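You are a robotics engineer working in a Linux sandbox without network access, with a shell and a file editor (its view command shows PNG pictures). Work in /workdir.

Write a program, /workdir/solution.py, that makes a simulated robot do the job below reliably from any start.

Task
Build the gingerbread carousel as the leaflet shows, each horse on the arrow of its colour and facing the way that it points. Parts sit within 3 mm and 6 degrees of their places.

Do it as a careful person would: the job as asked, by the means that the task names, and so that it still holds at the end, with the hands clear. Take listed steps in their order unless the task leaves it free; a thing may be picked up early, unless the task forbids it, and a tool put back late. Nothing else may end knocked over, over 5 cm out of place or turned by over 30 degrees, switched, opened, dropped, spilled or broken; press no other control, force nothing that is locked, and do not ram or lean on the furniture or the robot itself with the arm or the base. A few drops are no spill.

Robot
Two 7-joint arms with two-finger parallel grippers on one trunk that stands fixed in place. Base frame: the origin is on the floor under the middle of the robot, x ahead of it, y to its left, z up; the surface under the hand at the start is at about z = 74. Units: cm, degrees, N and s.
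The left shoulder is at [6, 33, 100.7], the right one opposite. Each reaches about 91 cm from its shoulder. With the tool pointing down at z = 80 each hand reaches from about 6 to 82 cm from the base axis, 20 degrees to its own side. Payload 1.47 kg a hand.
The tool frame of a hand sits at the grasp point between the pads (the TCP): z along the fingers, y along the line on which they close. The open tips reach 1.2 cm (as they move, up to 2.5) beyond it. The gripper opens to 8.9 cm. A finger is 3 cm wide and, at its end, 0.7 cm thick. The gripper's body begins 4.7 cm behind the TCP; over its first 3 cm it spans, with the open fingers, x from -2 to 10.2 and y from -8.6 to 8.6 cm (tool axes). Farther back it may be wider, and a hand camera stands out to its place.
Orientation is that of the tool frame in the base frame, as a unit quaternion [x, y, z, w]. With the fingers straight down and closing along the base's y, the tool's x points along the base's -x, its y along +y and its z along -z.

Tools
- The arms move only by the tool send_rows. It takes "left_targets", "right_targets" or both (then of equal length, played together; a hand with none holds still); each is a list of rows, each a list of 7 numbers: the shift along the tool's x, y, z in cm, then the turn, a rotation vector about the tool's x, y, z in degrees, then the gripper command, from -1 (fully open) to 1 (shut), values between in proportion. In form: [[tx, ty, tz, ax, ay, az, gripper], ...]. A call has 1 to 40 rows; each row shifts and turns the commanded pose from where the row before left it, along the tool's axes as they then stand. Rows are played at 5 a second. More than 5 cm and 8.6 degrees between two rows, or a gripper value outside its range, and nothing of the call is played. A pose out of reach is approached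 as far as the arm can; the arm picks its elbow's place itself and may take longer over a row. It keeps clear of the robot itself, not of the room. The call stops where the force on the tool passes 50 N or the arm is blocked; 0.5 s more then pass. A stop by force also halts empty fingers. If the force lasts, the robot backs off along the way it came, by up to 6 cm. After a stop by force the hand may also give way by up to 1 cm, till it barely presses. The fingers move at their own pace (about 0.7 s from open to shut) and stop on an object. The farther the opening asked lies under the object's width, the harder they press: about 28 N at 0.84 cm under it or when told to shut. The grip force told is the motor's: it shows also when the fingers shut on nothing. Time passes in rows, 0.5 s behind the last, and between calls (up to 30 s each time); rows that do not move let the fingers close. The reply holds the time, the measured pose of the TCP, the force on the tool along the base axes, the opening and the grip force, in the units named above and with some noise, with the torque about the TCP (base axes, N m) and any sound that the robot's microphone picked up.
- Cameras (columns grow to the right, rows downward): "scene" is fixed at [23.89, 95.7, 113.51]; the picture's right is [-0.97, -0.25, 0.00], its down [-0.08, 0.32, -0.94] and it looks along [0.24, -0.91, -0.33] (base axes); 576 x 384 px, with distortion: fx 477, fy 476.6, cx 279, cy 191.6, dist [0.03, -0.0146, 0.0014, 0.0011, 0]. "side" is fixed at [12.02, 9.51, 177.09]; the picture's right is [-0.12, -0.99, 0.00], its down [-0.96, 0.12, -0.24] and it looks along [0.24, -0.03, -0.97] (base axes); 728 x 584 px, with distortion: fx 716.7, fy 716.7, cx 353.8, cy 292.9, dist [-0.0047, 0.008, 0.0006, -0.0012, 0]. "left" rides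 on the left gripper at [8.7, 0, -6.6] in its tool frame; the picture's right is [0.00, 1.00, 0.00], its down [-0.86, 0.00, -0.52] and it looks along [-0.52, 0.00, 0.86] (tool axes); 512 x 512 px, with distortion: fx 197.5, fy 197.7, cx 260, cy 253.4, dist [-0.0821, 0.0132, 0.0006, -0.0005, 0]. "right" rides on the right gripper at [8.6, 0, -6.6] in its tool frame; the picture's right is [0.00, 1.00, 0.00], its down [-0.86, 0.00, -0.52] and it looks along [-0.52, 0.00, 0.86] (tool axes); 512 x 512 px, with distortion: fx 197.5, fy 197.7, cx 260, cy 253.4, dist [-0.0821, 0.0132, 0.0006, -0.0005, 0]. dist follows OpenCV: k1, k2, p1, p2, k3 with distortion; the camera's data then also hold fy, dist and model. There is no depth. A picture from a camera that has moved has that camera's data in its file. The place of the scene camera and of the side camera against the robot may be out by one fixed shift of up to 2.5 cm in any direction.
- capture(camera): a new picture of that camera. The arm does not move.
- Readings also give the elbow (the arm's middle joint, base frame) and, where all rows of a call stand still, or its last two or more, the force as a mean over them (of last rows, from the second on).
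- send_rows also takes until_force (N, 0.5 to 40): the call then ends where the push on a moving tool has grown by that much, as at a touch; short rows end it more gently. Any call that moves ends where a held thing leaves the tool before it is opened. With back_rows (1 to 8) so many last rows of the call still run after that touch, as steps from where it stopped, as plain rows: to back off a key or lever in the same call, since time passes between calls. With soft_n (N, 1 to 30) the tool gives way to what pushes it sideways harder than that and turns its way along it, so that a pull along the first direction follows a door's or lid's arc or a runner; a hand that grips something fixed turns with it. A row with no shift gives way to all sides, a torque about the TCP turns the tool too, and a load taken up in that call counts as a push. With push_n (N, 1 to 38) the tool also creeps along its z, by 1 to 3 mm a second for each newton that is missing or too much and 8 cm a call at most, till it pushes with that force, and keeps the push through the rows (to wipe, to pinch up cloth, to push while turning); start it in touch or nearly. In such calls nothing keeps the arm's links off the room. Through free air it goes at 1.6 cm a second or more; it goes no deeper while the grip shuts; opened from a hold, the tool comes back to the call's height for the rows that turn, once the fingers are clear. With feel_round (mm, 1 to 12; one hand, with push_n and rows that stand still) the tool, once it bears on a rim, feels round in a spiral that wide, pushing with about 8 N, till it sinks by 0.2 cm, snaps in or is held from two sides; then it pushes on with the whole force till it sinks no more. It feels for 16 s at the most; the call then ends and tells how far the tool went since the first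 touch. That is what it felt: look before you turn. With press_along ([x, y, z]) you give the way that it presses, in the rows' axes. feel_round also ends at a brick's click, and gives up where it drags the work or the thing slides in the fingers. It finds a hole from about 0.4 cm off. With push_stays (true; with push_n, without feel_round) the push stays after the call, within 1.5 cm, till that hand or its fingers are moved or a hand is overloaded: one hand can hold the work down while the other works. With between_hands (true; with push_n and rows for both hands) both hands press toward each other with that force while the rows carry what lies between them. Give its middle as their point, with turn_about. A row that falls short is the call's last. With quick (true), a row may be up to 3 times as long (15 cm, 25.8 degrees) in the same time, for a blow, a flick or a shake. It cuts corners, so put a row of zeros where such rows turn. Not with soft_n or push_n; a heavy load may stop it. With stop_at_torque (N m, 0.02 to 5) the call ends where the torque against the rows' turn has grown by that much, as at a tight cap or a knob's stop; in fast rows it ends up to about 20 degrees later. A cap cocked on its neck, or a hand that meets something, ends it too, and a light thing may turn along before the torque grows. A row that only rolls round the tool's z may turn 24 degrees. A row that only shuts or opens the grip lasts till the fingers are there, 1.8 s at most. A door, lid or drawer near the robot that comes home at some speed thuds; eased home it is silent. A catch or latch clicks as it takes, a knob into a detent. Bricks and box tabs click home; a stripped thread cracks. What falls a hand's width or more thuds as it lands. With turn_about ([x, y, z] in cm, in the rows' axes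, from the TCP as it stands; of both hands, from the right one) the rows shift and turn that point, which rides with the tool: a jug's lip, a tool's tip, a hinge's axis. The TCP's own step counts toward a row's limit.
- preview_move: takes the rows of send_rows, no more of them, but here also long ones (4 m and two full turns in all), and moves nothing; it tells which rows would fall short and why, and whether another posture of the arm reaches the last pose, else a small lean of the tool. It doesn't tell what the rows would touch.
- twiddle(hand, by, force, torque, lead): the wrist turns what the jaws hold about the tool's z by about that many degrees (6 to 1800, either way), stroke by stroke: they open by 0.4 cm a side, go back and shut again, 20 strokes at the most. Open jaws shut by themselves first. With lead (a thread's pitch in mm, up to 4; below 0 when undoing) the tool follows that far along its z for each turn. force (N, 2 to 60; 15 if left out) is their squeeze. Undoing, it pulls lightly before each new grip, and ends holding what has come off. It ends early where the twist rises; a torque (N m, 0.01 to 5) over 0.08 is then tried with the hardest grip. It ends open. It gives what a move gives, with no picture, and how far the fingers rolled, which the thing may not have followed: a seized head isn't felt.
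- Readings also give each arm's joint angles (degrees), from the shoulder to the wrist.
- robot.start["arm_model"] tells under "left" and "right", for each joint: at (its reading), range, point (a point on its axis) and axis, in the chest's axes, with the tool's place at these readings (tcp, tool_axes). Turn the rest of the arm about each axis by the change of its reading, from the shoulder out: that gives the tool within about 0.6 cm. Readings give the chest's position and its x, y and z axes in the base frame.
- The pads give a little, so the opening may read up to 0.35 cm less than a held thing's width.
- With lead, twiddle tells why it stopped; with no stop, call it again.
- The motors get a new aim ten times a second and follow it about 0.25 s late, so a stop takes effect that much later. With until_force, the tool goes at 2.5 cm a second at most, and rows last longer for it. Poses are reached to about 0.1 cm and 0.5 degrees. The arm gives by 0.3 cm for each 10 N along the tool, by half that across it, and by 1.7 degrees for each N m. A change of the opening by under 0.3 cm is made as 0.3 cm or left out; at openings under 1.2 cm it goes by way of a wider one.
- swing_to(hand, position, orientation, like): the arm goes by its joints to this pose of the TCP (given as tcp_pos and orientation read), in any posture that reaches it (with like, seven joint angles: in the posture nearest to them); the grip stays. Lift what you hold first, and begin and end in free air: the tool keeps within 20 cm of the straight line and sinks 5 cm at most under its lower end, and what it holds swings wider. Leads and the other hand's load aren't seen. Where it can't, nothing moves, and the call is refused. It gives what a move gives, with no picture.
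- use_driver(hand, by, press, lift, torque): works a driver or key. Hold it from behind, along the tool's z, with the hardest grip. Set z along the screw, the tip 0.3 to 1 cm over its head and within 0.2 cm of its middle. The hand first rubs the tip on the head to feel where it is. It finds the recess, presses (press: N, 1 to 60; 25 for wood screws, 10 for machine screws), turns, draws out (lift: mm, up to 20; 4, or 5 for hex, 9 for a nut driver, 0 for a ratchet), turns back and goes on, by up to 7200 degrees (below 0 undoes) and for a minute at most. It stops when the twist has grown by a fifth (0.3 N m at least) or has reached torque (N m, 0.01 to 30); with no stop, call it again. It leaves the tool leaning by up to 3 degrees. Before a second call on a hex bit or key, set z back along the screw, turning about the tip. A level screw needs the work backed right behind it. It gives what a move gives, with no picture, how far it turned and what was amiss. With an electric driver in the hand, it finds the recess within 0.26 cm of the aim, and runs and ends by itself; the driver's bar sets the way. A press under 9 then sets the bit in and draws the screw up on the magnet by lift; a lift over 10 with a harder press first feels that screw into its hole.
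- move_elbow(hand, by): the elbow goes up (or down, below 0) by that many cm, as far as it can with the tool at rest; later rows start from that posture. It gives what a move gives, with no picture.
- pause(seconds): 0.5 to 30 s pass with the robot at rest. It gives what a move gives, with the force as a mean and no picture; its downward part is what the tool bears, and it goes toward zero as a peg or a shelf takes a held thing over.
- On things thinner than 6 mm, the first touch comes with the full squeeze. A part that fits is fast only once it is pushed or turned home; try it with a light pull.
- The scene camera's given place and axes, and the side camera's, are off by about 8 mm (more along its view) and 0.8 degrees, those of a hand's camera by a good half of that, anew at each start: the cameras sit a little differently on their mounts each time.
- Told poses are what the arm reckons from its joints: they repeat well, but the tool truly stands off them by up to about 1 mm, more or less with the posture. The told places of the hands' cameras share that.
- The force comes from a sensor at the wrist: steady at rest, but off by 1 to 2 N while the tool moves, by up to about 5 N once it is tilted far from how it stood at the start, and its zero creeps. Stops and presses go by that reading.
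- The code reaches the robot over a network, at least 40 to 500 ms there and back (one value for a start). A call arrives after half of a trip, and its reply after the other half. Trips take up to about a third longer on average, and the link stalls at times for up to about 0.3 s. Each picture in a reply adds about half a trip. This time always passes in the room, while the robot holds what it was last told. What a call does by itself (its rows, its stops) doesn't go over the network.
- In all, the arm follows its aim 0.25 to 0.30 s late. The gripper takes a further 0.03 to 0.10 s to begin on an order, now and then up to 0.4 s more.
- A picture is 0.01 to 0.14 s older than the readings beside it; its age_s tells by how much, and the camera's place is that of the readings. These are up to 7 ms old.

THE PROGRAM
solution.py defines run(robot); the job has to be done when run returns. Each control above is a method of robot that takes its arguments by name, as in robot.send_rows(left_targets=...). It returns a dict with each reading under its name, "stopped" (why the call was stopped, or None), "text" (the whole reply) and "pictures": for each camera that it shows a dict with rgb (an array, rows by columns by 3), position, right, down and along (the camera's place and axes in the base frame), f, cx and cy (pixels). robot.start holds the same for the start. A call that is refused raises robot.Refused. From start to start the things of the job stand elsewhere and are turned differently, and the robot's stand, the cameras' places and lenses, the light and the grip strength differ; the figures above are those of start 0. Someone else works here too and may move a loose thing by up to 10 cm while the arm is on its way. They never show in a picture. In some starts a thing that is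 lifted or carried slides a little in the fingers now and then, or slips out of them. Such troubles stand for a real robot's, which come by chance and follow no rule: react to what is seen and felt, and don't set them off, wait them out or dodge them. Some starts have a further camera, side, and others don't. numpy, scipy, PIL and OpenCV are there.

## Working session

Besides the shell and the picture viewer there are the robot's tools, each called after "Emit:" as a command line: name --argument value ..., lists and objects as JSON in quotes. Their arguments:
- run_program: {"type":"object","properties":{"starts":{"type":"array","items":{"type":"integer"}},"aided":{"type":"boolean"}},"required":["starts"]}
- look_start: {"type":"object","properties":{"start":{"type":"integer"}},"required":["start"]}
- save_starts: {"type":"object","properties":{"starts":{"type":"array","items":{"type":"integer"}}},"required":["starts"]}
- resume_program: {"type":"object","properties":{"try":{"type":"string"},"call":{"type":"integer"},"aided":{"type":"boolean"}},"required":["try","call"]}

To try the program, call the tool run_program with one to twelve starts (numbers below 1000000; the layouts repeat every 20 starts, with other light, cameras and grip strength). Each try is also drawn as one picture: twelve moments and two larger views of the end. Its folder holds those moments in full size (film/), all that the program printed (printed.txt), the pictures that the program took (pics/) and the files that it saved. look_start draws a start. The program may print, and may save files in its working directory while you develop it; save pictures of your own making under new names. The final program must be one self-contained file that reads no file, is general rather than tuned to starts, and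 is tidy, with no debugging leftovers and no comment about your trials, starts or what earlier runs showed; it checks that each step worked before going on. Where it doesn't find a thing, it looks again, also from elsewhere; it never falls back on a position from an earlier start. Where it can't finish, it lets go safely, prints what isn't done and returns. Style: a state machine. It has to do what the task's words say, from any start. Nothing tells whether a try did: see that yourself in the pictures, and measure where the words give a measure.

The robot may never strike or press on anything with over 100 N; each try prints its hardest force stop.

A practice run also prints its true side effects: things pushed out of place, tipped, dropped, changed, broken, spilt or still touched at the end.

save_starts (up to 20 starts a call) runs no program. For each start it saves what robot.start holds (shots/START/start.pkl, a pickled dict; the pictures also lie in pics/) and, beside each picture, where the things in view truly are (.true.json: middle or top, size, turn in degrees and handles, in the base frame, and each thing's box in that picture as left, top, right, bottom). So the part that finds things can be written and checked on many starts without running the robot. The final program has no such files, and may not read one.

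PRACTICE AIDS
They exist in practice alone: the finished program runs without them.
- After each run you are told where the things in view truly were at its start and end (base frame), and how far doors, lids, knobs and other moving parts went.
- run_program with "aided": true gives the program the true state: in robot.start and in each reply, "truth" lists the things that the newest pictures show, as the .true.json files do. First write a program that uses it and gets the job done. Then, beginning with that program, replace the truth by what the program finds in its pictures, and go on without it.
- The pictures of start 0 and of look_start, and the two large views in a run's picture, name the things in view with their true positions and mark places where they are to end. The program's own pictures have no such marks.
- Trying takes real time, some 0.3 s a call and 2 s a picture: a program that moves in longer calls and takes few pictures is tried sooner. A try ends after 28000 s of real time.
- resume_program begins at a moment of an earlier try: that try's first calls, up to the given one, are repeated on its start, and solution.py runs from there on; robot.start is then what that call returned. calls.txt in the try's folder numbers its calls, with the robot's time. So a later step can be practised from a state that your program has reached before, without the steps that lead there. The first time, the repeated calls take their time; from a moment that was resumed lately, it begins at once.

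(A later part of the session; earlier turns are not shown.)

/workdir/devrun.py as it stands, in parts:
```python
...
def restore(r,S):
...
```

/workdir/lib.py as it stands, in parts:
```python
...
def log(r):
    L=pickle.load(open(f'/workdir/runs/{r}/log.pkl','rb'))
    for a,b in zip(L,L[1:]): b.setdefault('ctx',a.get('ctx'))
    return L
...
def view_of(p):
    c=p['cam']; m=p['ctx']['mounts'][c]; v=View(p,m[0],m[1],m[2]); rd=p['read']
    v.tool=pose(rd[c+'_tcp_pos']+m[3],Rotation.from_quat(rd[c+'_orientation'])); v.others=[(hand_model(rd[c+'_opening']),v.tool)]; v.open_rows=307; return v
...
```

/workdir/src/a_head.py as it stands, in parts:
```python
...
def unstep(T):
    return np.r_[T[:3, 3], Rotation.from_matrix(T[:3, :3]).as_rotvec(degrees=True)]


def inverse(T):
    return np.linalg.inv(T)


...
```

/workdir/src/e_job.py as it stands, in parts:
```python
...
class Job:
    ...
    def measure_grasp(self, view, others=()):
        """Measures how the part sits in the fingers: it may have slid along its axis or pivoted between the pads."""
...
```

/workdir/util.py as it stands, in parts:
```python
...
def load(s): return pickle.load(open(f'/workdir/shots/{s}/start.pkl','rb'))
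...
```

```bash
cd /workdir && sed -n 331,820p src/e_job.py
```

```text
            raise Mishap('the base could not be measured')
        for place in likely_places(self.views, BASE_MARKS, BASE_HEIGHT, 8)[:3]:
            misfit, base, colours = min((arrow_ring(view, place) for view in self.views), key=lambda entry: entry[0])
            if misfit < 0.8:
                self.board = self.base = base
                self.base_model, self.parts = base_model(colours), list_parts(colours)
                return self.calibrate_cameras
        return self.look_for_base

    def look_for_base(self):
        self.views, self.parked = [], set()
        for arm in self.arms:
            for y in (8, 32):
                arm.swing(pointing_down((34 + 3 * self.starts, arm.sign * y, BASE_HEIGHT + 30), -arm.sign * 20 * self.starts))
                self.views.append(arm.look())
        return self.find_base

    def calibrate_cameras(self):
        """Each hand camera sees the base from several sides and heights, which shows how it sits on its mount."""
        overview = []
        for arm in self.arms:
            self.use(arm)
            arm.forget()
            fits = []
            for station in calibration_stations(arm, self.base):
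                self.travel(station)
                if arm.aim[2, 3] > station[2, 3] + 0.1:
                    arm.move((station, 2.5))
                view = arm.look()
                T, _ = best_pose([view], self.base_model, self.base, level_changes(3, 0.25, span(3, 3)), margin=2)
                fit = Fit([view], self.base_model, T, (1, 1, 1, 2, 2, 2), reaches=(4, 3, 2, 1.5))
                if fit.support > 0.6:
                    fits.append((view, fit))
            mount, base, misfit = calibrate(fits, self.base) if len(fits) > 4 else (None, None, np.inf)
            if misfit > 2.5 or (overview and apart(base, self.base) > 0.7):
                self.rise(arm)
                return self.look_for_base
            if not overview:
                self.board = self.base = base
            arm.adopt([view for view, _ in fits], mount, self.base[:3, 3] - base[:3, 3])
            overview += self.overview(0)
        self.spot(overview)
        return self.choose

    # ---- taking a part

    def plans(self, lean):
        """The ways to take the present part to its seat with this lean: (cost, arm, turn at the part, turn at the seat)."""
        part, kind = self.part, self.part.kind
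        seat, points, plans = self.base @ part.seat, self.surroundings(), []

        def cost(arm, T, yaw):
            beside = np.linalg.norm(points[:, :2] - T[:2, 3], axis=1) > kind.mate + 0.5
            return self.cost(arm, kind.grip_pose(T, yaw, lean), kind.jaws, points[beside])

        for arm in self.arms:
            picks = yaw_of(part.pose) + np.arange(0, 360, 180 if kind.flat else kind.symmetry or 15)
            pick_costs = [cost(arm, part.pose, yaw) for yaw in picks]
            if kind.symmetry:
                plans += [(price + cost(arm, seat, yaw + turned), arm, yaw, yaw + turned) for price, yaw in zip(pick_costs, picks)
                          for turned in yaw_of(seat) - yaw_of(part.pose) + np.arange(0, 360, kind.symmetry)]
            else:
                plans += [(min(pick_costs) + cost(arm, seat, yaw), arm, picks[np.argmin(pick_costs)], yaw) for yaw in picks]
        return plans

    def choose(self):
        """Takes the next part, the arm for it, and the hand's turn at both ends. The hand leans only for want of room."""
        self.part = part = next((part for part in self.parts if not part.placed), None)
        if part is None:
            return self.finish
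        if part.pose is None:
            return self.search
        part.tries += 1
        if part.tries > 10:
            raise Mishap(f'the {part.kind.name} could not be taken to its seat')
        if part.pose[2, 2] < np.cos(np.radians(45 if part.kind.name == 'roof' else 22)):
            return self.plan_righting
        best = None
        for lean in (0, 10, 20, 30):
            cost, *plan = min(self.plans(lean), key=lambda plan: plan[0])
            if best is None or cost < best[0] - 2:
                best = cost, *plan, lean
            if best[0] < 12:
                break
        cost, arm, self.pick_yaw, self.place_yaw, self.lean = best
        if cost > 40:
            raise Mishap(f'there is no room to grip the {part.kind.name}')
        self.use(arm)
        self.jaws = part.kind.jaws
        return self.approach

    def approach(self):
        """Measures the part with the camera straight above it, and again with the fingers just over it."""
        arm, part, kind = self.arm, self.part, self.part.kind
        self.travel(pointing_down(part.pose[:3, 3], self.pick_yaw) @ pose(CAMERA * [-0.8, 0, 0]))
        arm.asked, views, others = self.jaws.clear, [arm.look()], self.shapes(but=part)
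        seen = self.refine(views[0], part)
        if seen is None:
            self.miss_part()
            self.spot(views)
            return self.choose
        self.pick_yaw += wrap(yaw_of(seen) - yaw_of(part.pose))
        over = shifted(kind.grip_pose(seen, self.pick_yaw, self.lean), seen[:3, 2] * (kind.height + 3.6 - kind.hold))
        part.pose = seen
        arm.move((at_height(over, max(over[2, 3], self.free_height() - 4)), 2.5), (over, 2))
        views.append(arm.look())
        if Fit(views[1:], kind.model, seen, slack(0.15, 0.02), others).support < 0.4:
            if part.tries > 2:
                self.miss_part()
            return self.choose
        part.pose = Fit(views, kind.fine, with_spin(views[1:], kind, seen, others), slack(0.2, 0.06, yaw=8), others).pose
        self.pick = kind.grip_pose(part.pose, self.pick_yaw, self.lean)
        return self.take

    def miss_part(self):
        """The part isn't as it was seen. If that keeps happening, it may no longer stand upright on its level."""
        part = self.part
        if part.tries > 2 or part.last is not None:
            part.last = part.pose[:3, 3]
        part.pose = None

    def close_on_part(self):
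        """Goes down to the grip and shuts the jaws. False if something is in the way or nothing is there."""
        arm, part = self.arm, self.part
        reached = arm.lower(self.pick, 0.5 if part.last is None else 0.2, 4 if part.last is None else 3)
        if not reached and arm.tool[2, 3] < self.pick[2, 3] + 0.6:
            reached = arm.move((raised(arm.aim, 0.2), 0.2))
        if not (reached and arm.pinch(self.jaws)):
            arm.grip(self.jaws.clear)
            if part.tries > 1:
                self.miss_part()
            return False
        self.grasp = inverse(arm.tool) @ part.pose
        self.grasp[1, 3] -= apply(self.grasp, (0, 0, part.kind.waist))[1]
        part.pose = None
        return True

    def take(self):
        return self.carry if self.close_on_part() else self.choose

    def holds(self):
        return self.arm.squeeze > 0.7

    def over_seat(self, height):
        """The tool's pose that holds the part at this height over the mouth of its seat."""
        tool = pointing_down((0, 0, 0), self.place_yaw, self.lean)
        mouth = raised(self.base @ self.part.seat, self.part.kind.sinks + height)
        return shifted(tool, (mouth - tool @ self.grasp)[:3, 3])

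    def carry(self):
        """Lifts the part and takes it to where the camera sees its seat, with room under it for a slide in the fingers."""
        arm, kind = self.arm, self.part.kind
        start, goal = arm.aim, self.over_seat(2.5)
        if kind.name == 'roof':
            goal = raised(goal @ pose((-12, 0, 0)), 3)
        points, way = self.obstacles(), goal[:2, 3] - start[:2, 3]
        along = np.clip((points[:, :2] - start[:2, 3]) @ way / (way @ way + 0.01), 0, 1)
        aside = np.linalg.norm(points[:, :2] - start[:2, 3] - along[:, None] * way, axis=1)
        hangs = max(kind.hold + 1.5, kind.height + 2 if kind.racked else 0)
        height = max(points[aside < kind.radius + 3.5, 2].max(initial=0) + hangs, goal[2, 3], start[2, 3] + kind.racked + 2,
                     points[aside < 13, 2].max(initial=0) - 1 + min(abs(self.lean), 30) / 8)
        axis = (arm.tool @ self.grasp)[:3, 2]
        drawn = shifted(start, (axis if axis[2] > 0.7 else np.array([0, 0, 1])) * (kind.sinks + 0.4))
        first, last = at_height(drawn, height), at_height(goal, height)
        arm.move((drawn, 0.5), (first, 2), *arm.level_way(first, last, 2))
        if self.holds():
            arm.lower(goal, 0.5, 3)
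        self.misses = 0
        return self.line_up if self.holds() else self.lost

    # ---- seating a part

    def measure_grasp(self, view, others=()):
        """Measures how the part sits in the fingers: it may have slid along its axis or pivoted between the pads."""
        kind = self.part.kind
        squeezed = view.tool @ np.diag([1, self.arm.opening / kind.jaws.widest if kind.soft else 1, 1, 1])
        pivot = view.tool @ pose((0, 0, 1.2)) @ turn('y', np.degrees(np.arctan2(-self.grasp[0, 2], -self.grasp[2, 2])))
        guess, sway = squeezed @ self.grasp, kind.sway if self.jaws is kind.jaws else 14

        def fit_near(T, sideways):
            return Fit([view], kind.fine, T, (sideways, 0.05, 0.3, 0.4, 2 if sway else 0.5, 1.5), others, pivot)

        def search(slide, aside, pitch):
            changes = lattice(span(aside, 0.1), [0], span(0.5, 0.1), [0], span(sway, pitch), [0])
            return best_pose([view], kind.fine, shifted(guess, slide * pivot[:3, 2]), changes, others, pivot)

        slides = np.arange(-0.5, min(kind.height - kind.tips, 4.2), 1.0)
        trials = sorted((search(slide, 0, 1) for slide in slides), key=lambda trial: -trial[1])
        moved = max((fit_near(T, 0.06) for T, _ in trials[:2]), key=lambda fit: fit.met)
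        kept = Fit([view], kind.fine, guess, (0.05, 0.05, 0.04, 0.4, 0.5, 1.5), others, pivot)
        fit = moved if moved.met > 1.08 * kept.met + 3 else kept
        if fit.support < 0.45:
            moved = fit_near(max((search(slide, 1.5, 3) for slide in slides), key=lambda trial: trial[1])[0], 0.3)
            fit = moved if moved.support > 0.5 else fit
        grasp = inverse(squeezed) @ fit.pose
        self.grasp = pose(grasp[:3, 3], Rotation.from_matrix(grasp[:3, :3]))
        view.others.append((kind.model, fit.pose))
        return fit.support

    def line_up(self):
        """Measures the held part and its seat in one picture."""
        arm = self.arm
        view = arm.look()
        if self.measure_grasp(view) < 0.45 and not self.holds():
            return self.lost
        self.seat = self.seat_in(view)
        if self.seat is None:
            self.misses += 1
            if self.misses > 3:
                raise Mishap('the carousel was not found')
            arm.move((arm.within_reach(raised(arm.aim, 3)), 1.5))
            return self.line_up
        if apart(self.entry(), arm.aim) > 1 or self.miss()[2] < 1:
            height = arm.aim[2, 3] + max(0, 1.5 - self.miss()[2])
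            arm.move((at_height(arm.aim, height), 0.5), (at_height(self.entry(), height), 1.5))
        self.misses = 0
        return self.enter

    def entry(self):
        """The tool's pose that holds the part upright at the mouth of its seat."""
        kind, yaw = self.part.kind, yaw_of(self.arm.tool @ self.grasp)
        if kind.symmetry:
            yaw += (yaw_of(self.seat) - yaw + kind.symmetry / 2) % kind.symmetry - kind.symmetry / 2
        return upright(self.seat[:3, 3] + (0, 0, kind.sinks), yaw) @ inverse(self.grasp)

    def miss(self):
        """Where the held part's origin is, from the middle of its seat's mouth."""
        return (self.arm.tool @ self.grasp)[:3, 3] - self.seat[:3, 3] - (0, 0, self.part.kind.sinks)

    def enter(self):
        """Lowers the part a little way into its seat, and looks whether the rim has held it back.

        After a miss the next try goes a little to the side.
        """
        arm, kind = self.arm, self.part.kind
        radius, angle = 0.14 * np.ceil(self.misses / 4), np.pi / 2 * self.misses + np.pi / 4 * (self.misses > 4)
        target = np.array([radius * np.cos(angle), radius * np.sin(angle), 0.3])
        start = shifted(self.entry(), target)
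        if self.misses:
            arm.move((raised(arm.aim, 1.2 - min(0, self.miss()[2])), 0.5), (raised(start, 0.9), 0.5))
        free = self.holds() and arm.lower(raised(start, 0.2), 0.35, 2.5)
        for _ in range(4):
            free = free and self.holds() and arm.lower(shifted(arm.aim, (target - self.miss()) * [0.8, 0.8, 1]), 0.12, 2.5)
            if np.linalg.norm((target - self.miss())[:2]) < 0.06:
                break
        free = free and self.holds() and arm.lower(raised(arm.aim, -0.6 - self.miss()[2]), 0.07, 2.5)
        support = self.measure_grasp(arm.look(), [(self.base_model[:1], self.base)] + self.shapes())
        highest = self.miss()[2] + kind.mate * np.sin(np.radians(tilt_of(arm.tool @ self.grasp)))
        if free and highest < -0.28 and support > 0.45:
            return self.sink
        if not self.holds() or (self.miss()[2] < 0.3 - kind.sinks and support > 0.45):
            return self.release
        self.misses += 1
        if self.misses > 8:
            raise Mishap(f'the {kind.name} would not go into its seat')
        return self.enter

    def sink(self):
        arm, kind = self.arm, self.part.kind
        room = lowest_tip(arm.tool, arm.opening) - self.seat[2, 3] - kind.floor - 0.1
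        arm.lower(raised(arm.aim, -min(self.miss()[2] + kind.sinks - 0.05, room)), 0.1, 2.5)
        return self.release

    def let_go(self):
        """Opens the jaws and lifts them off the part."""
        arm, part = self.arm, self.part
        T = arm.tool @ self.grasp
        if not part.kind.symmetry:
            part.seat = upright(part.seat[:3, 3], yaw_of(T) - yaw_of(self.base))
        arm.grip(self.jaws.clear)
        arm.move((at_height(arm.aim, max(apply(T, part.kind.points)[:, 2].max() + 4, arm.aim[2, 3] + 2)), 1.2))
        self.grasp = None
        return T

    def release(self):
        self.let_go()
        self.part.placed = True
        return self.check

    def check(self):
        part = self.part
        if self.is_seated(self.arm.look()):
            return self.choose
        part.placed, part.last = False, (self.base @ part.seat)[:3, 3]
        return self.search

    # ---- a part that has strayed

    def lost(self):
        print(f'The {self.part.kind.name} has left the fingers.')
        self.part.last = self.let_go()[:3, 3]
        return self.search

    def search(self):
        """Looks for the part round the place where it last was, and then all over the table."""
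        part, views = self.part, []
        if part.last is not None:
            below = np.append(part.last[:2], self.base[2, 3])
            views = self.views_round(below, self.free_height() - below[2])
            if apart(pose(below), self.base @ part.seat) < 4 and sum(map(self.is_seated, views)) > 1:
                part.placed = True
                return self.choose
            part.pose = self.hunt(views)
        for turn_of_hand in (0, 90, -90):
            for arm in sorted(self.arms, key=lambda arm: arm is not self.arm):
                if part.pose is None:
                    self.use(arm)
                    views += self.overview(turn_of_hand)
                    self.spot(views[-2:])
                    if part.pose is not None:
                        return self.choose
            if part.pose is None:
                part.pose = self.hunt(views)
            if part.pose is not None:
                return self.inspect
        raise Mishap(f'the {part.kind.name} was not found')

    def inspect(self):
        """Measures a strayed part from close by."""
        part, kind = self.part, self.part.kind
        points = apply(part.pose, kind.points)
        part.last = middle = (points.min(0) + points.max(0)) / 2
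        views = self.views_round(middle, points[:, 2].max() - middle[2] + 6)
        T = self.hunt(views, middle)
        if T is None:
            part.pose, part.tries = None, part.tries + 2
            if part.tries > 10:
                raise Mishap(f'the {kind.name} could not be measured')
            return self.search
        others = [(self.base_model[:1], self.base)] + self.shapes(but=part)
        middle = pose((0, 0, kind.height / 2))
        T = Fit(views, kind.fine, with_spin(views, kind, T, others), slack(0.2, 0.2, 3, 8), others, T @ middle).pose
        part.pose = levelled(T @ middle, (1, 2) if kind.flat else (2,)) @ inverse(middle)
        return self.choose

    def fallen_grips(self, T, points):
        """The grips on the present part as it lies at T: (cost, arm, tool's pose, jaws, lean that stands the part up).

        The hand leans toward the part's top. The last entry is None if the hand can't lean back far enough.
        """
        kind, grips = self.part.kind, []
        by_edges = kind.flat and abs(T[2, 0]) < abs(T[2, 1])
        ahead = unit(np.cross(T[:3, 0 if by_edges else 1], (0, 0, 1)) if kind.flat else T[:3, 2] * [1, 1, 0])
        ahead *= np.sign(ahead @ T[:3, 2])
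        tilt, jaws = np.degrees(np.arctan2(ahead @ T[:3, 2], T[2, 2])), kind.edge_jaws if by_edges else kind.jaws
        corner = apply(T, (0, 0, kind.waist)) - (0, 0, min(kind.girth - 0.12, 1.1))
        for side in (1, -1):
            for lean in (-55, -35, -20, 0, 20, 35):
                tool = corner_grip(corner, np.degrees(np.arctan2(*(side * ahead)[1::-1])), lean, jaws)
                back = np.clip(lean - side * tilt, *LEANS)
                back = back if abs(lean - side * tilt - back) <= (kind.rights or 3) else None
                grips += [(self.cost(arm, tool, jaws, points) + (8 if back is None else 0), arm, tool, jaws, back) for arm in self.arms]
        return sorted(grips, key=lambda grip: grip[0])

    def resting(self, tool, grasp, place):
        """The tool, shifted so that the part in it comes to rest over a place on the board."""
        points = apply(tool @ grasp, self.part.kind.points)
        lowest = min(points[:, 2].min(), lowest_tip(tool, 1) - 0.12)
        return shifted(tool, place - (*(points.min(0) + points.max(0))[:2] / 2, lowest))

    def set_downs(self, arm, tool, jaws, back, points):
        """Where a grip on a fallen part may set it down, upright or else lying better: (cost, tool's pose)."""
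        kind, grasp, options = self.part.kind, inverse(tool) @ self.part.pose, []
        if back is not None and kind.rights is None:
            seats = [self.base @ self.part.seat @ turn('z', yaw) @ inverse(grasp) for yaw in (0, 180)]
            return [(self.cost(arm, seat, jaws, points), seat) for seat in seats]
        places, things = apply(self.board, BOARD_PLACES), self.obstacles(but=self.part)
        room = np.array([np.min(np.linalg.norm(things[:, :2] - place[:2], axis=1) - 0.3 * np.minimum(things[:, 2] - place[2], 13))
                         for place in places])
        reach = np.linalg.norm(places[:, :2] - arm.shoulder[:2, 3], axis=1)
        worth = np.minimum(room, 5) - np.maximum(abs(reach - 45) - 8, 0) / 5 - np.linalg.norm(places - tool[:3, 3], axis=1) / 40
        for _ in range(5):
            place = places[worth.argmax()]
            worth[np.linalg.norm(places - place, axis=1) < 6] = -np.inf
            for yaw in range(0, 360, 30):
                put = self.resting(pointing_down(place, yaw, pitch_of(tool) if back is None else back), grasp, place)
                lying = apply(put @ grasp, np.linspace((0, 0, 0), (0, 0, kind.height), 5))
                gap = np.linalg.norm(things[:, None, :2] - lying[:, :2], axis=2).min() - kind.radius
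                cost = self.cost(arm, put, jaws, points) + 8 * max(0, 2 - gap)
                if back is None and cost < 15:
                    cost += self.fallen_grips(put @ grasp, points)[0][0]
                options.append((cost, put))
        return options

    def plan_righting(self):
        """Chooses a grip on a fallen part and the place to set it down."""
        points, best = self.surroundings(), None
        grips = self.fallen_grips(self.part.pose, points)
        for price, arm, tool, jaws, back in [grip for grip in grips if grip[0] < 32 and grip[1].reaches(grip[2])][:4]:
            if best and price > best[0]:
                break
            options = sorted(self.set_downs(arm, tool, jaws, back, points), key=lambda option: option[0])
            cost, put = next((option for option in options[:6] if arm.reaches(option[1])), (np.inf, None))
            if price + cost < (best[0] if best else 55):
                best = price + cost, arm, tool, jaws, back, put
        if best is None or self.part.kind.name == 'roof':
            raise Mishap(f'the {self.part.kind.name} lies where it cannot be picked up')
        _, arm, self.pick, self.jaws, self.lean, self.put = best
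        self.use(arm)
        return self.pick_up

    def pick_up(self):
        arm, part, kind = self.arm, self.part, self.part.kind
        self.travel(self.pick)
        arm.asked = self.jaws.clear
        over = raised(self.pick, apply(part.pose, kind.points)[:, 2].max() + 0.8 - lowest_tip(self.pick, arm.asked))
        arm.move((at_height(over, max(over[2, 3], self.free_height() - 4)), 2.5), (over, 1.5))
        part.last = self.pick[:3, 3]
        if not self.close_on_part():
            part.pose = None
            return self.search
        arm.move((raised(arm.aim, 1), 0.3), (raised(arm.aim, 3), 1))
        if not self.holds():
            return self.lost
        view = arm.look()
        fit = Fit([view], kind.fine, view.tool @ self.grasp, (0.1, 0.1, 0.1, 3, 2, 3), pivot=view.tool @ pose((0, 0, 2)))
        if fit.support > 0.5:
            self.grasp = inverse(view.tool) @ fit.pose
        self.place_yaw = yaw_of(self.put)
        return self.carry if self.lean is not None and kind.rights is None else self.set_down

    def set_down(self):
        """Turns the part that was picked up and puts it on a free place of the board."""
        arm, part, kind = self.arm, self.part, self.part.kind
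        height = self.free_height() + max(0, kind.waist - 2)
        arm.move((arm.within_reach(at_height(arm.aim, height)), 2))
        arm.swing(arm.within_reach(at_height(self.put, height)))
        arm.move((at_height(self.put, height - 4), 2), (raised(self.put, 3), 1.5))
        if not self.holds():
            return self.lost
        self.measure_grasp(arm.look())
        T = arm.tool @ self.grasp
        tool = levelled(T, (2,), 12) @ inverse(self.grasp) if self.lean is not None else arm.aim
        put = self.resting(tool, self.grasp, np.append(apply(T, kind.points).mean(0)[:2], self.board[2, 3] + BOARD))
        arm.move((raised(put, 1), 0.7))
        arm.lower(put, 0.1, 2.5)
        T = self.let_go()
        part.last = T[:3, 3]
        if self.lean is None:
            part.pose = T
            return self.inspect
        part.pose = upright((*T[:2, 3], self.board[2, 3] + BOARD), yaw_of(T))
        return self.choose

    # ---- the end

    def finish(self):
        for arm in self.arms:
            self.park(arm)

    def give_up(self):
        """Lays a held part down where it was taken, and takes the hands away."""
        print('Not done:', ', '.join(part.kind.name for part in self.parts if not part.placed) or 'the carousel')
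        arm = self.arm
        if self.grasp is not None:
            first, last = (at_height(T, self.free_height() + self.part.kind.hold - 3) for T in (arm.aim, self.pick))
            arm.move((raised(arm.aim, 2), 0.5), (first, 2), *arm.level_way(first, last, 2))
            arm.lower(self.pick, 0.4, 3)
            self.let_go()
        return self.finish if self.base is not None else None


def list_parts(colours):
    """The parts in the leaflet's order."""
    seats = [(horse_kind(colour), raised(slot, -1.6)) for colour, slot in zip(colours, SLOTS)]
    seats += [(KINDS['column'], pose((0, 0, -1.6)))] + [(KINDS['stick'], raised(HOLES[k], -1.6)) for k in (1, 2, 0, 3, 4)]
    seats += [(KINDS['roof'], pose((0, 0, 8.0)))] + [(KINDS['gumdrop'], raised(hole, 8.85)) for hole in HOLES]
    seats += [(KINDS['cone'], pose((0, 0, 8.85))), (KINDS['star'], upright((0, 0, 12.85), 90))]
    return [Part(kind, seat) for kind, seat in seats]


def calibration_stations(arm, base):
    """Poses of the tool from which its camera sees the base from different sides and distances."""
    inward, heading, stations = unit((arm.shoulder - base)[:3, 3] * [1, 1, 0]), arm.heading(base), []
    for yaw, pitch, roll, back, height in ((120, 0, 0, 6, 26.6), (50, 0, 25, 6, 26.6), (0, -12, 0, 12, 29.6),
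                                           (-50, 0, -25, 6, 26.6), (-160, 25, 0, 0, 26.6)):
        tool = pointing_down((0, 0, 0), heading + arm.sign * yaw, pitch, -arm.sign * roll)
        sight = apply(tool, (-0.25, 0, 0.97))
        stations.append(shifted(tool, base[:3, 3] + sight * height / sight[2] - apply(tool, CAMERA) + back * inward))
    return stations + [pointing_down(base[:3, 3] + (0, 0, 8), heading + arm.sign * yaw) @ pose((-2, 0, 0)) for yaw in (-110, 50)]


def run(robot):
    Job(robot).run()
```

```bash
cd /workdir && cat dev.py devrun.py lib.py sm.sh tr.sh ed.py; ls runs
```

```text
import pickle, time
np.set_printoptions(precision=3,suppress=True,linewidth=220)
class Logged:
    def __init__(s,r): s.r=r; s.start=r.start; s.Refused=r.Refused; s.log=[]; s.last=r.start; s.tag=''; s.n=0; s.t0=time.time(); s.lines=[]
    def __getattr__(s,name):
        def call(**kw):
            s.n+=1
            out=getattr(s.r,name)(**kw)
            if name=='capture':
                p=dict(out['pictures'][kw['camera']]); p.update(tag=s.tag,cam=kw['camera'],n=s.n,read={k:v for k,v in s.last.items() if k not in('pictures','arm_model')}); s.log.append(p)
            elif 't' in out:
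                s.last=out; h=kw.get('hand') or ('left' if 'left_targets' in kw else 'right')
                extra={k:v for k,v in kw.items() if k in('until_force','push_n','soft_n','feel_round')}
                s.lines.append(f"#{s.n} t{out['t']:.1f} [{s.tag}] {name} {h} {len(kw.get(h+'_targets',[]))} {extra or ''} {out[h+'_tcp_pos']} {s.err(h,out)} F{out[h+'_force']} o{out[h+'_opening']} g{out[h+'_grip_force']} {(out['stopped'] or '')[:75]} {[l for l in out['text'].split(chr(10)) if 'heard' in l or 'felt' in l] or ''}")
            return out
        return call
    def err(s,h,out):
        j=s.__dict__.get('job')
        if j is None: return ''
        a=j.arms[h=='left']; e=np.add(out[h+'_tcp_pos'],a.offset)-a.aim[:3,3]
        t='e(%.2f %.2f %.2f)'%tuple(e)
        if j.grasp is not None and s.tag.startswith(('enter','sink')): t+=' m(%.2f %.2f %.2f)'%tuple(j.miss()+np.subtract(out[h+'_tcp_pos'],a.readings[h+'_tcp_pos']))
        return t
    def say(s,*a): s.lines.append('   '+' '.join(map(str,a)))
    def dump(s):
        pickle.dump(s.log,open('log.pkl','wb')); open('trace.txt','w').write('\n'.join(s.lines)+'\n')
import traceback, base64, zlib
def snapshot(job):
    d={k:v for k,v in job.__dict__.items() if k not in('robot','arms','arm','parked','parts','part','base_model','cur','views','racks','jaws')}
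    arms=[{k:v for k,v in a.__dict__.items() if k not in('robot','readings')} for a in job.arms]
    parts=[{k:v for k,v in p.__dict__.items() if k!='kind'} for p in job.parts]
    return dict(d=d,racks=[(k.name,p) for k,p in job.racks],edge=job.part is not None and job.jaws is not None and job.jaws is job.part.kind.edge_jaws,arms=arms,parts=parts,arm=job.arms.index(job.arm),parked=[job.arms.index(a) for a in job.parked],part=job.parts.index(job.part) if job.part else None,
                colours=[p.kind.name.split()[0] for p in sorted((p for p in job.parts if 'horse' in p.kind.name),key=lambda p:np.arctan2(p.seat[1,3],p.seat[0,3])%(2*np.pi))],readings={k:v for k,v in job.arms[0].readings.items() if k not in('pictures',)})
def restore(r,S):
    r.start={**S['readings'],**r.start}
    if 'cone' in S['colours']: S['colours']=list(ARROW_COLOURS)
    job=Job(r); job.__dict__.update({k:v for k,v in S['d'].items() if not hasattr(Job,k)}); job.base_model=base_model(S['colours']); job.parts=list_parts(S['colours'])
    for a,x in zip(job.arms,S['arms']): a.__dict__.update(x)
    match=[min(range(len(S['parts'])),key=lambda i:np.linalg.norm(S['parts'][i]['seat'][:3,3]-p.seat[:3,3])) for p in job.parts]
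    if S['part'] is not None: S['part']=match.index(S['part'])
    for p,x in zip(job.parts,[S['parts'][i] for i in match]): p.__dict__.update({k:v for k,v in x.items() if k!='seat' or x['placed']})
    kinds={p.kind.name:p.kind for p in job.parts}
    if 'racks' in S: job.racks=[(kinds[k],p) for k,p in S['racks']]
    else: job.board=job.base; job.racks=[(p.kind,p.pose[:3,3]) for p in job.parts if p.kind.racked and p.pose is not None]
    if S['part'] is not None: k=job.parts[S['part']].kind; job.jaws=k.edge_jaws if S.get('edge') else k.jaws
    job.arm=job.arms[S['arm']]; job.parked={job.arms[i] for i in S['parked']}; job.part=None if S['part'] is None else job.parts[S['part']]
    return job
def run(robot):
    r=Logged(robot)
    if 'STATE' in globals():
        S=pickle.loads(zlib.decompress(base64.b64decode(STATE))); job=restore(r,S); state=getattr(job,S['state']); r.n=S['n']
    else: job=Job(r); state=job.find_base
    r.job=job
    if 'hook' in globals(): hook(job,r); state=getattr(job,state.__name__)
    init=Fit.__init__
    names={id(m):n for n,k in KINDS.items() for m in(k.model,k.fine)}
    def fit(s,views,model,guess,slack,*a,**k):
        init(s,views,model,guess,slack,*a,**k); name=names.get(id(model),'base' if len(model)==22 else 'horse')
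        if s.support>.35 or not r.tag.startswith(('calib','search')):
            rel=s.pose if job.base is None else inverse(job.base)@s.pose
            r.say('fit',name,f'sup {s.support:.2f} n {s.count}',s.change,'rel',rel[:3,3],f'yaw {yaw_of(rel):.1f} tilt {tilt_of(rel):.1f}')
        if r.log: r.log[-1].setdefault('fits',[]).append(dict(name=name,pose=s.pose,guess=guess,sup=s.support,uv=s.contours[-1].view.project(apply(s.pose,s.contours[-1].points)),w=s.contours[-1].weight,e=s.contours[-1].errors(s.pose)))
    Fit.__init__=fit
    states={}
    try:
        while state:
            name=state.__name__; r.tag=name+(' '+job.part.kind.name if job.part else ''); t=time.process_time(); n0=len(r.log); S=None
            if job.arm is not None: S=snapshot(job); S.update(state=name,n=r.n); S=pickle.loads(pickle.dumps(S)); states[r.n,name]=S
            try: nxt=state()
            except (Mishap,r.Refused) as e:
                print('Stopped:',e); r.say('MISHAP',e); nxt=job.give_up if name not in('give_up','finish') else None
            extra=''
            if name in('enter','sink') and job.grasp is not None: extra=f'miss {job.miss()}'
            if name in('take','line_up','enter') and job.grasp is not None: extra+=f' grasp {unstep(job.grasp@turn("x",180))[:3]} tilt {tilt_of(job.grasp):.1f}'
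            if name=='plan_righting' and job.put is not None: extra=f'{job.arm.side} pick {job.pick[:3,3]} y{yaw_of(job.pick):.0f} p{pitch_of(job.pick):.0f} put {job.put[:3,3]} y{yaw_of(job.put):.0f} p{pitch_of(job.put):.0f} {job.lean}'
            if name in('inspect','set_down') and job.part.pose is not None: extra=f'mid {apply(job.part.pose,(0,0,job.part.kind.height/2))} axis {job.part.pose[:3,2]} y {job.part.pose[:3,1]}'
            if name=='choose' and nxt==job.approach: extra=f'{job.part.kind.name} {job.arm.side} {job.pick_yaw:.0f} {job.place_yaw:.0f} lean {job.lean}'
            if name in('calibrate_cameras','search'): extra=str([(p.kind.name,None if p.pose is None else ((inverse(job.base)@p.pose)[:2,3].round(1).tolist(),round(yaw_of(p.pose)))) for p in job.parts if not p.placed])+str([(unstep(a.mount),a.offset,a.eye_offset) for a in job.arms])+str(job.base[:3,3])
            r.lines.append(f'== {r.tag} -> {nxt and nxt.__name__} n {r.n} cpu {time.process_time()-t:.1f} {extra}')
            for p in r.log[n0:]: p['ctx']=dict(mounts={a.side:(a.mount,a.eye_offset,a.cast,a.offset) for a in job.arms},base=job.base,grasp=job.grasp,before=S)
            state=nxt
            if 'STOP' in globals() and STOP(job,r,state): break
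    except BaseException:
        r.lines.append(traceback.format_exc()); raise
    finally:
        r.dump(); pickle.dump(states,open('states.pkl','wb')); print('real',round(time.time()-r.t0),'s')
import glob,pickle,sys,time
for _f in sorted(glob.glob('/workdir/src/*.py')): exec(compile(open(_f).read(),_f,'exec'))
from util import save,up,grid,load,truth
np.set_printoptions(precision=3,suppress=True,linewidth=200)
def log(r):
    L=pickle.load(open(f'/workdir/runs/{r}/log.pkl','rb'))
    for a,b in zip(L,L[1:]): b.setdefault('ctx',a.get('ctx'))
    return L
def show(fit,k=4,i=0,pad=14,size=None):
    c=fit.contours[i]; uv=c.view.project(apply(fit.pose,c.points))
    if not len(uv): return np.zeros((10,10,3),np.uint8)
    lo=np.maximum(uv.min(0)-pad,0).astype(int); hi=(uv.max(0)+pad).astype(int)
    if size: k=size/(hi-lo).max()
    im=up(c.view.rgb[lo[1]:hi[1],lo[0]:hi[0]].clip(0,255).astype(np.uint8),k)
    e=c.errors(fit.pose)
    for p,w,ee in zip(uv,c.weight,e):
        q=((p-lo+.5)*k-.5)
        cv2.circle(im,(int(round(q[0])),int(round(q[1]))),1,(0,255,0) if w>.2 and abs(ee)<.7 else (0,0,255) if w<=.2 else (255,0,255),-1)
    return im
def flat(view,T,w,h,res):
    u=(np.arange(int(w/res))-int(w/res)//2)*res; v=(np.arange(int(h/res))-int(h/res)//2)*res
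    P=apply(T,np.stack(np.broadcast_arrays(u[None,:],-v[:,None],0*u[None,:]),-1))
    uv=view.project(P).astype(np.float32)
    return cv2.remap(view.rgb,uv[...,0],uv[...,1],cv2.INTER_CUBIC).clip(0,255).astype(np.uint8)
def view_of(p):
    c=p['cam']; m=p['ctx']['mounts'][c]; v=View(p,m[0],m[1],m[2]); rd=p['read']
    v.tool=pose(rd[c+'_tcp_pos']+m[3],Rotation.from_quat(rd[c+'_orientation'])); v.others=[(hand_model(rd[c+'_opening']),v.tool)]; v.open_rows=307; return v
def drawn(p,names=None,size=420,pad=16,whole=False):
    v=view_of(p); fs=[f for f in p.get('fits',[]) if (names is None or f['name'] in names) and len(f['uv'])]
    if fs and not whole:
        uv=np.vstack([f['uv'] for f in fs]); lo=np.maximum(uv.min(0)-pad,0).astype(int); hi=np.minimum(uv.max(0)+pad,512).astype(int)
    else: lo,hi=np.array([0,0]),np.array([512,420])
    k=size/(hi-lo).max(); im=up((255*(v.rgb[lo[1]:hi[1],lo[0]:hi[0]]/240).clip(0,1)**.8).astype(np.uint8),k)
    for f in fs:
        for q,w,e in zip(f['uv'],f['w'],f['e']):
            q=(q-lo+.5)*k-.5; cv2.circle(im,(int(round(q[0])),int(round(q[1]))),1,(0,255,0) if w>.2 and abs(e)<.9 else (0,0,255) if w<=.2 else (255,0,255),-1)
    cv2.putText(im,f"{p['n']} {p['tag'][:14]}",(2,12),0,.45,(255,255,0)); return im
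def byn(L): return {p['n']:p for p in L}
# sh sm.sh RUN : unusual events of a run
python - "$1" <<'P'
import re,sys
L=open(f'/workdir/runs/{sys.argv[1]}/trace.txt').read().split('\n')
usual={'find_base':'calibrate_cameras','calibrate_cameras':'choose','choose':'approach','approach':'take','take':'carry','carry':'line_up','line_up':'enter','enter':'sink','sink':'release','release':'check','check':'choose'}
g0=None;last=[]
for i,l in enumerate(L):
    if l.startswith('=='):
        a=l.split()[1]; b=l.split('-> ')[1].split()[0]
        m=re.search(r'grasp \[(.*?)\] tilt ([\d.]+)',l); odd=usual.get(a)!=b or (a=='choose' and 'lean 0' not in l)
        if m:
            g=[float(x) for x in m[1].split()]+[float(m[2])]
            if a!='take' and g0 and (max(abs(x-y) for x,y in zip(g[:3],g0))>.25 or abs(g[3]-g0[3])>2.5): odd=True
            g0=g
        if odd: print(re.sub(' +',' ',l)[:135])
        if a=='check' and re.search('roof|cone|star',l): print('   ',re.sub(' +',' ',L[i-1])[:140])
    elif 'MISHAP' in l or 'heard' in l or 'stopped' in l or 'Error' in l: print(re.sub(' +',' ',l)[:190])
P
# sh tr.sh RUN FROM TO [width]
awk -v a=${2:-0} -v b=${3:-99999} '/^#/{n=substr($1,2)+0} n>=a&&n<=b' runs/$1/trace.txt | sed -e 's/send_rows //; s/  */ /g; s/until_force/uf/; s/\[\([a-z_]*\) [a-z ]*\]/\1/; s/stopped in row \([0-9]*\) ([a-z ]*): the force on the tool changed.\{0,16\}/STOP\1 /' | cut -c1-${4:-150}
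def sub(f,*pairs):
    s=open(f).read()
    for a,b in pairs:
        assert s.count(a)==1,(a,s.count(a))
        s=s.replace(a,b)
    open(f,'w').write(s)
def between(f,a,b,new):
    s=open(f).read(); i=s.index(a); j=s.index(b,i); open(f,'w').write(s[:i]+new+s[j:])
002_start0
003_start0
004_start0
005_start0
005_start1
006_start2
007_start3
007_start4
007_start5
008_start0
008_start1
008_start19
008_start3
009_start7
010_start0
011_start0
012_start0
013_start0
014_start5
015_start0
016_start0
017_start0
018_start0
019_start0
020_start0
021_start0
022_start1
023_start22
024_start23
025_start1
026_start1
027_start1
028_start1
029_start24
030_start25
030_start26
```

```bash
cd /workdir && cat t.py | head -60; sh tr.sh 030_start26 238 256 170
```

```text
from lib import *
exec(open('devrun.py').read())
class R: 
    start=pickle.load(open('shots/4/start.pkl','rb')); Refused=Exception
S=pickle.load(open(f'runs/029_start24/states.pkl','rb')); out=[]
print([k for k in S if k[1]=='choose'])
for k,s in S.items():
    if k[1]!='choose': continue
    r=R(); r.start=dict(R.start); job=restore(r,s); job.part=next((p for p in job.parts if not p.placed),None)
    if k[0]==46: racks=job.racks
    job.racks=racks
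    if job.part is None or job.part.pose is None: continue
    t=time.time(); c=min(job.plans(0),key=lambda p:p[0]); out.append(f'{job.part.kind.name[:7]} {c[0]:.1f} {c[1].side[0]} {c[2]:.0f} {c[3]:.0f}')
print(out)
for run_ in ('029_start24','030_start25','030_start26','024_start23'):
    L=[p for p in log(run_) if p['tag'].startswith('calib')]
    for P in (L[:7],L[9:16]):
        fits=[]
        for p in P:
            v=View(p); f=Fit([v],base_model(ARROW_COLOURS),p['fits'][0]['pose'],(1,1,1,2,2,2)); fits.append((v,f))
        print(run_,[round(f.support,2) for v,f in fits],calibrate(fits,L[0]['ctx']['base'])[2], calibrate(fits,L[0]['ctx']['base'])[1][:3,3])
#239 t573.5 take right 12 {'uf': 4} [37.09, -27.57, 86.75] e(0.06 -0.02 0.04) F[-0.2, -0.1, 0.4] o2.16 g0.0 
#240 t574.9 take right 1 [37.09, -27.57, 86.76] e(0.06 -0.02 0.05) F[-0.3, 0.0, 0.4] o0.97 g0.2 
#241 t576.8 take right 2 [37.09, -27.58, 86.76] e(0.06 -0.03 0.05) F[-0.3, -0.1, 0.4] o0.97 g5.6 
== take stick -> carry n 241 cpu 0.0 grasp [-0.034 0. 10.046] tilt 0.1
#242 t582.6 carry right 24 [42.37, 3.29, 94.17] e(0.13 -0.02 -0.02) F[-0.4, -0.3, 0.1] o0.97 g7.5 
#243 t585.0 carry right 8 {'uf': 3} [42.37, 3.26, 91.92] e(0.13 -0.05 1.08) F[-0.6, -0.1, 0.4] o0.97 g7.3 STOP7 
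#244 t586.6 carry right 4 {'uf': 3} [42.4, 3.37, 91.9] e(0.16 0.06 1.06) F[-0.9, -0.4, 0.9] o0.97 g7.3 STOP2 
== carry stick -> line_up n 244 cpu 0.0 
 fit stick sup 0.26 n 209 [ 0.103 -0.012 0.059 -0.295 0.575 -0.765 -0.024] rel [-5.973 -4.41 3.504] yaw 126.5 tilt 0.6
 fit stick sup 0.52 n 191 [-0.019 0.006 -0.021 -0.239 0.194 -0.194 -0.011] rel [-6.525 -4.981 2.204] yaw 126.0 tilt 3.8
 fit base sup 0.91 n 343 [-0.006 -0.001 -0.021 -0.001 0.101 0.077 0.01 ] rel [-0.006 -0.001 -0.021] yaw 0.1 tilt 0.1
== line_up stick -> enter n 245 cpu 1.6 grasp [-0.638 0.05 11.403] tilt 3.9
#246 t590.6 enter right 6 {'uf': 2.5} [42.33, 3.4, 91.85] e(0.22 0.21 1.65) m(-0.28 -0.36 2.16) F[-0.6, -0.4, 0.7] o0.97 g6.7 STOP2 
#247 t592.0 enter right 6 {'uf': 2.5} [42.37, 3.31, 91.85] e(0.26 0.12 1.65) m(-0.17 -0.32 2.16) F[-0.3, -0.2, 0.1] o0.97 g7.5 STOP2 
 fit stick sup 0.49 n 189 [-0.053 -0.035 -0.024 -0.117 -0.509 -0.056 -0.009] rel [-6.534 -4.968 2.173] yaw 125.9 tilt 3.3
 fit stick sup 0.50 n 191 [ 0.004 -0.051 -0.123 -0.173 0.421 -0.624 -0.011] rel [-6.501 -4.936 2.273] yaw 126.5 tilt 3.4
== enter stick -> enter n 248 cpu 0.7 miss [-0.22 -0.383 2.183] grasp [-0.781 0.036 11.372] tilt 4.4
#249 t596.2 enter right 9 [42.13, 3.29, 90.91] e(-0.04 -0.04 0.03) m(-0.46 -0.40 1.24) F[-0.3, -0.1, 0.8] o0.97 g7.3 
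#250 t598.2 enter right 4 {'uf': 2.5} [42.19, 3.33, 90.26] e(0.02 -0.00 0.08) m(0.06 0.20 0.58) F[-0.4, 0.0, 0.5] o0.97 g7.1 STOP4 
#251 t600.0 enter right 4 {'uf': 2.5} [42.21, 3.35, 90.25] e(0.07 0.06 0.27) m(0.08 0.22 0.57) F[-0.5, -0.2, 1.0] o0.97 g7.1 STOP4 
#252 t601.8 enter right 4 {'uf': 2.5} [42.22, 3.37, 90.25] e(0.08 0.08 0.27) m(0.07 0.23 0.57) F[-0.3, -0.1, 1.5] o0.97 g6.8 STOP4 
 fit stick sup 0.54 n 188 [-0.014 0.011 0.015 -0.409 -1.015 0.008 -0.009] rel [-6.324 -4.554 0.547] yaw 125.9 tilt 0.8
 fit stick sup 0.57 n 187 [-0.015 0.027 0.058 -0.254 -0.255 0.053 -0.009] rel [-6.363 -4.576 0.504] yaw 125.8 tilt 1.0
== enter stick -> enter n 253 cpu 0.9 miss [-0.011 0.031 0.557] grasp [-0.977 0.119 11.369] tilt 5.5
#254 t605.6 enter right 6 [42.0, 3.2, 90.88] e(-0.02 0.01 -0.01) m(-0.23 -0.14 1.19) F[-0.3, 0.2, 0.3] o0.97 g7.3 
#255 t607.6 enter right 4 {'uf': 2.5} [42.04, 3.22, 90.25] e(0.02 0.03 0.06) m(-0.10 0.02 0.56) F[-0.4, 0.1, 1.1] o0.97 g7.2 STOP4 
#256 t609.4 enter right 4 {'uf': 2.5} [42.06, 3.24, 90.24] e(0.05 0.03 0.25) m(-0.08 0.04 0.55) F[-0.8, -0.1, 1.2] o0.97 g7.4 STOP4 
```

```bash
cd /workdir && cat > t.py <<'E'
from lib import *
exec(open('devrun.py').read())
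class R: 
    start=pickle.load(open('shots/4/start.pkl','rb')); Refused=Exception
def job_at(p):
    import copy
    r=R(); r.start=dict(R.start); job=restore(r,copy.deepcopy(p['ctx']['before'])); job.arm.readings.update(p['read']); return job
ims=[]
for run_ in ('030_start26','029_start24'):
    L=log(run_)
    for p in L:
        if not p['tag'].startswith('line_up'): continue
        job=job_at(p); v=view_of(p); g0=job.grasp.copy(); t=time.time(); s=job.measure_grasp(v)
        print(run_[-2:],p['n'],p['tag'],f'{s:.2f}',unstep(inverse(g0)@job.grasp).round(2),'vs old',unstep(inverse(p['ctx']['grasp'])@job.grasp).round(2)[:3],f'{time.time()-t:.1f}s')
E
python t.py
```

```text
26 57 line_up yellow horse 0.73 [-0.02  0.02  0.02 -0.02  0.41 -0.59] vs old [-0. -0.  0.] 0.4s
26 78 line_up purple horse 0.67 [-0.03 -0.03  0.02 -0.14  0.17 -0.42] vs old [-0. -0. -0.] 0.4s
26 100 line_up pink horse 0.75 [-0.02  0.02  0.02  0.15  0.57 -0.43] vs old [ 0. -0. -0.] 0.4s
26 122 line_up blue horse 0.60 [-0.02  0.04 -0.    0.26 -0.01 -0.21] vs old [ 0.  0. -0.] 0.5s
26 141 line_up green horse 0.58 [-0.03 -0.02  0.   -0.22  0.14 -0.04] vs old [-0. -0. -0.] 0.4s
26 163 line_up column 0.78 [-0.02 -0.05  0.03  0.11  0.01 -0.3 ] vs old [-0. -0. -0.] 1.1s
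26 185 line_up stick 0.87 [ 0.06  0.01  0.02 -0.14  0.   -0.36] vs old [-0.  0. -0.] 1.0s
26 205 line_up stick 0.79 [-0.01 -0.01  0.01 -0.05 -0.02 -0.16] vs old [-0.  0. -0.] 1.1s
26 225 line_up stick 0.84 [ 0.01 -0.02  0.03 -0.17 -0.2  -0.79] vs old [0. 0. 0.] 1.1s
26 245 line_up stick 0.68 [-0.21  0.75 -3.7   3.43  0.94  0.03] vs old [-0.03  0.01 -2.35] 1.1s
24 57 line_up yellow horse 0.61 [-0.05 -0.02 -0.   -0.34  0.17 -1.21] vs old [-0. -0. -0.] 0.5s
24 80 line_up purple horse 0.73 [ 0.03  0.04 -0.04  0.36  0.3   0.02] vs old [-0.  0.  0.] 0.5s
24 101 line_up pink horse 0.74 [-0.04  0.03  0.01  0.1   0.05 -0.49] vs old [ 0.  0. -0.] 0.5s
24 121 line_up blue horse 0.72 [-0.04  0.02 -0.02  0.56  0.48 -1.41] vs old [ 0. -0.  0.] 0.5s
24 141 line_up green horse 0.69 [-0.04  0.02 -0.03  0.68  0.95 -1.3 ] vs old [-0. -0. -0.] 0.5s
24 163 line_up column 0.75 [-0.02 -0.02  0.05  0.18  0.08 -0.23] vs old [-0.  0. -0.] 1.2s
24 182 line_up stick 0.82 [ 0.03 -0.02 -0.1  -0.17 -0.94  0.01] vs old [-0.  0.  0.] 1.0s
24 202 line_up stick 0.87 [ 0.05 -0.06 -0.01 -0.11 -0.49 -0.48] vs old [ 0.  0. -0.] 1.0s
24 222 line_up stick 0.89 [ 0.   -0.01  0.01 -0.   -0.46 -1.57] vs old [ 0. -0.  0.] 0.9s
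24 242 line_up stick 0.84 [-0.   -0.01  0.02 -0.2   0.06 -0.82] vs old [-0. -0. -0.] 1.0s
24 261 line_up stick 0.78 [-0.02 -0.01  0.01 -0.3   0.06 -0.68] vs old [-0. -0. -0.] 1.0s
24 282 line_up roof 0.81 [ 0.01 -0.08  0.02 -0.06 -0.29  0.03] vs old [-0.  0. -0.] 3.1s
24 302 line_up gumdrop 0.83 [ 0.04  0.04  0.01  0.12 -0.01  0.02] vs old [ 0. -0. -0.] 0.2s
24 325 line_up gumdrop 0.94 [-0.03  0.03  0.02 -0.03 -0.03 -0.11] vs old [ 0. -0.  0.] 0.2s
24 346 line_up gumdrop 0.90 [-0.03  0.02 -0.   -0.06  0.   -0.01] vs old [-0. -0.  0.] 0.2s
24 366 line_up gumdrop 0.92 [-0.01 -0.01 -0.01 -0.09 -0.02 -0.08] vs old [ 0.  0. -0.] 0.2s
24 390 line_up gumdrop 0.85 [ 0.04 -0.01 -0.01 -0.03 -0.16  0.18] vs old [ 0. -0. -0.] 0.2s
24 415 line_up cone 0.90 [-0.    0.01 -0.03  0.3   0.27  0.65] vs old [ 0.  0. -0.] 0.5s
24 437 line_up star 0.81 [-0.03 -0.03  0.03 -0.11 -0.19  0.5 ] vs old [-0. -0. -0.] 0.2s
```

```bash
cd /workdir && for r in 029_start24 030_start25 030_start26; do sh tr.sh $r 0 45 110 | grep "fit base" | awk '{printf "%s/%s ", $4,$6} END{print ""}'; done; sh tr.sh 029_start24 0 22 140
```

```text
0.97/605 0.96/524 0.97/542 0.96/514 0.95/469 0.36/1020 0.39/1053 0.96/593 0.96/519 0.97/539 0.96/513 0.95/462 0.99/1028 0.98/1038 
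0.94/604 0.93/521 0.95/564 0.94/544 0.94/490 0.97/1099 0.96/969 0.93/590 0.94/513 0.96/538 0.93/511 0.94/458 0.96/1028 0.96/1029 
0.93/581 0.93/515 0.95/541 0.92/509 0.91/452 0.96/1002 0.96/1030 0.96/585 0.97/508 0.97/539 0.94/516 0.96/454 0.98/1016 0.97/1026 
== find_base -> calibrate_cameras n 0 cpu 1.0 
#1 t4.4 [calibrate_cameras] swing_to left 0 [34.98, 45.01, 108.38] e(-7.65 26.98 6.46) F[0.1, -0.3, -0.1] o8.88 g0.0 
#2 t10.4 [calibrate_cameras] swing_to right 0 [48.07, 0.63, 98.39] e(7.69 23.24 -5.70) F[0.3, 0.0, 0.2] o8.88 g0.0 
 fit base sup 0.97 n 605 [-0.086 -0.262 0.728 0.374 -0.086 -1.253 -0.011] rel [ 0.164 -0.262 0.728] yaw -1.3 tilt 0.4
#4 t15.0 [calibrate_cameras] swing_to right 0 [45.03, -10.3, 98.99] e(-3.07 -10.96 0.59) F[0.2, 0.1, -0.3] o8.88 g0.0 
 fit base sup 0.96 n 524 [-0.132 -0.263 0.493 0.419 0.598 -1.068 -0.016] rel [ 0.868 -0.263 0.493] yaw -1.1 tilt 0.7
#6 t17.8 [calibrate_cameras] swing_to right 0 [38.81, -8.28, 99.72] e(-6.24 2.00 0.70) F[0.3, 0.0, 0.1] o8.88 g0.0 
 fit base sup 0.97 n 542 [-0.225 -0.155 0.724 -0.216 0.447 -1.201 -0.015] rel [1.025 0.345 0.724] yaw -1.2 tilt 0.5
#8 t20.3 [calibrate_cameras] swing_to right 0 [38.68, -1.73, 99.04] e(-0.16 6.57 -0.70) F[-0.3, -0.2, -0.3] o8.88 g0.0 
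 fit base sup 0.96 n 514 [-0.419 0.169 0.758 -0.145 0.248 1.593 -0.021] rel [0.59 0.941 0.758] yaw -1.4 tilt 0.3
#10 t24.8 [calibrate_cameras] swing_to right 0 [42.38, -0.87, 102.65] e(3.72 0.92 3.63) F[-0.2, -0.2, -0.4] o8.88 g0.3 
 fit base sup 0.95 n 469 [-0.396 -0.055 0.405 -0.098 -0.068 1.595 -0.017] rel [-0.398 0.466 0.405] yaw -1.4 tilt 0.1
#12 t27.6 [calibrate_cameras] swing_to right 0 [54.79, 1.35, 95.87] e(12.40 2.18 -6.83) F[0.1, -0.5, -0.1] o8.88 g0.0 
#13 t29.3 [calibrate_cameras] right 5 [54.75, 1.35, 86.33] e(-0.05 0.00 -0.07) F[0.1, -0.1, -0.2] o8.88 g0.2 
 fit base sup 0.36 n 1020 [-0.037 0.088 -0.204 -1.43 -4.402 -1.181 -0.026] rel [ 0.713 1.088 -0.204] yaw -1.1 tilt 4.6
#15 t33.6 [calibrate_cameras] right 5 [54.8, 1.33, 95.92] e(0.00 -0.02 0.02) F[0.1, 0.2, 0.0] o8.88 g0.1 
#16 t37.6 [calibrate_cameras] swing_to right 0 [51.15, 2.89, 95.91] e(-3.65 1.54 0.01) F[0.1, -0.1, -0.4] o8.88 g0.0 
#17 t39.3 [calibrate_cameras] right 5 [51.18, 2.9, 86.4] e(0.01 0.01 0.00) F[0.1, 0.0, -0.2] o8.88 g0.0 
 fit base sup 0.39 n 1053 [ 0.204 0.018 -0.071 -2.747 4.24 -0.587 -0.025] rel [ 0.704 -0.232 -0.071] yaw -0.7 tilt 5.1
#19 t43.9 [calibrate_cameras] right 5 [51.18, 2.86, 96.09] e(0.01 -0.03 0.05) F[0.1, 0.0, -0.1] o8.88 g0.1 
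#20 t45.8 [calibrate_cameras] swing_to right 0 [40.56, -15.12, 102.5] e(-10.61 -18.01 6.46) F[0.2, 0.2, -0.2] o8.88 g0.1 
#22 t48.0 [calibrate_cameras] swing_to right 0 [52.58, -27.13, 102.51] e(11.99 -11.99 -0.03) F[0.0, -0.1, -0.2] o8.88 g0.0 
```

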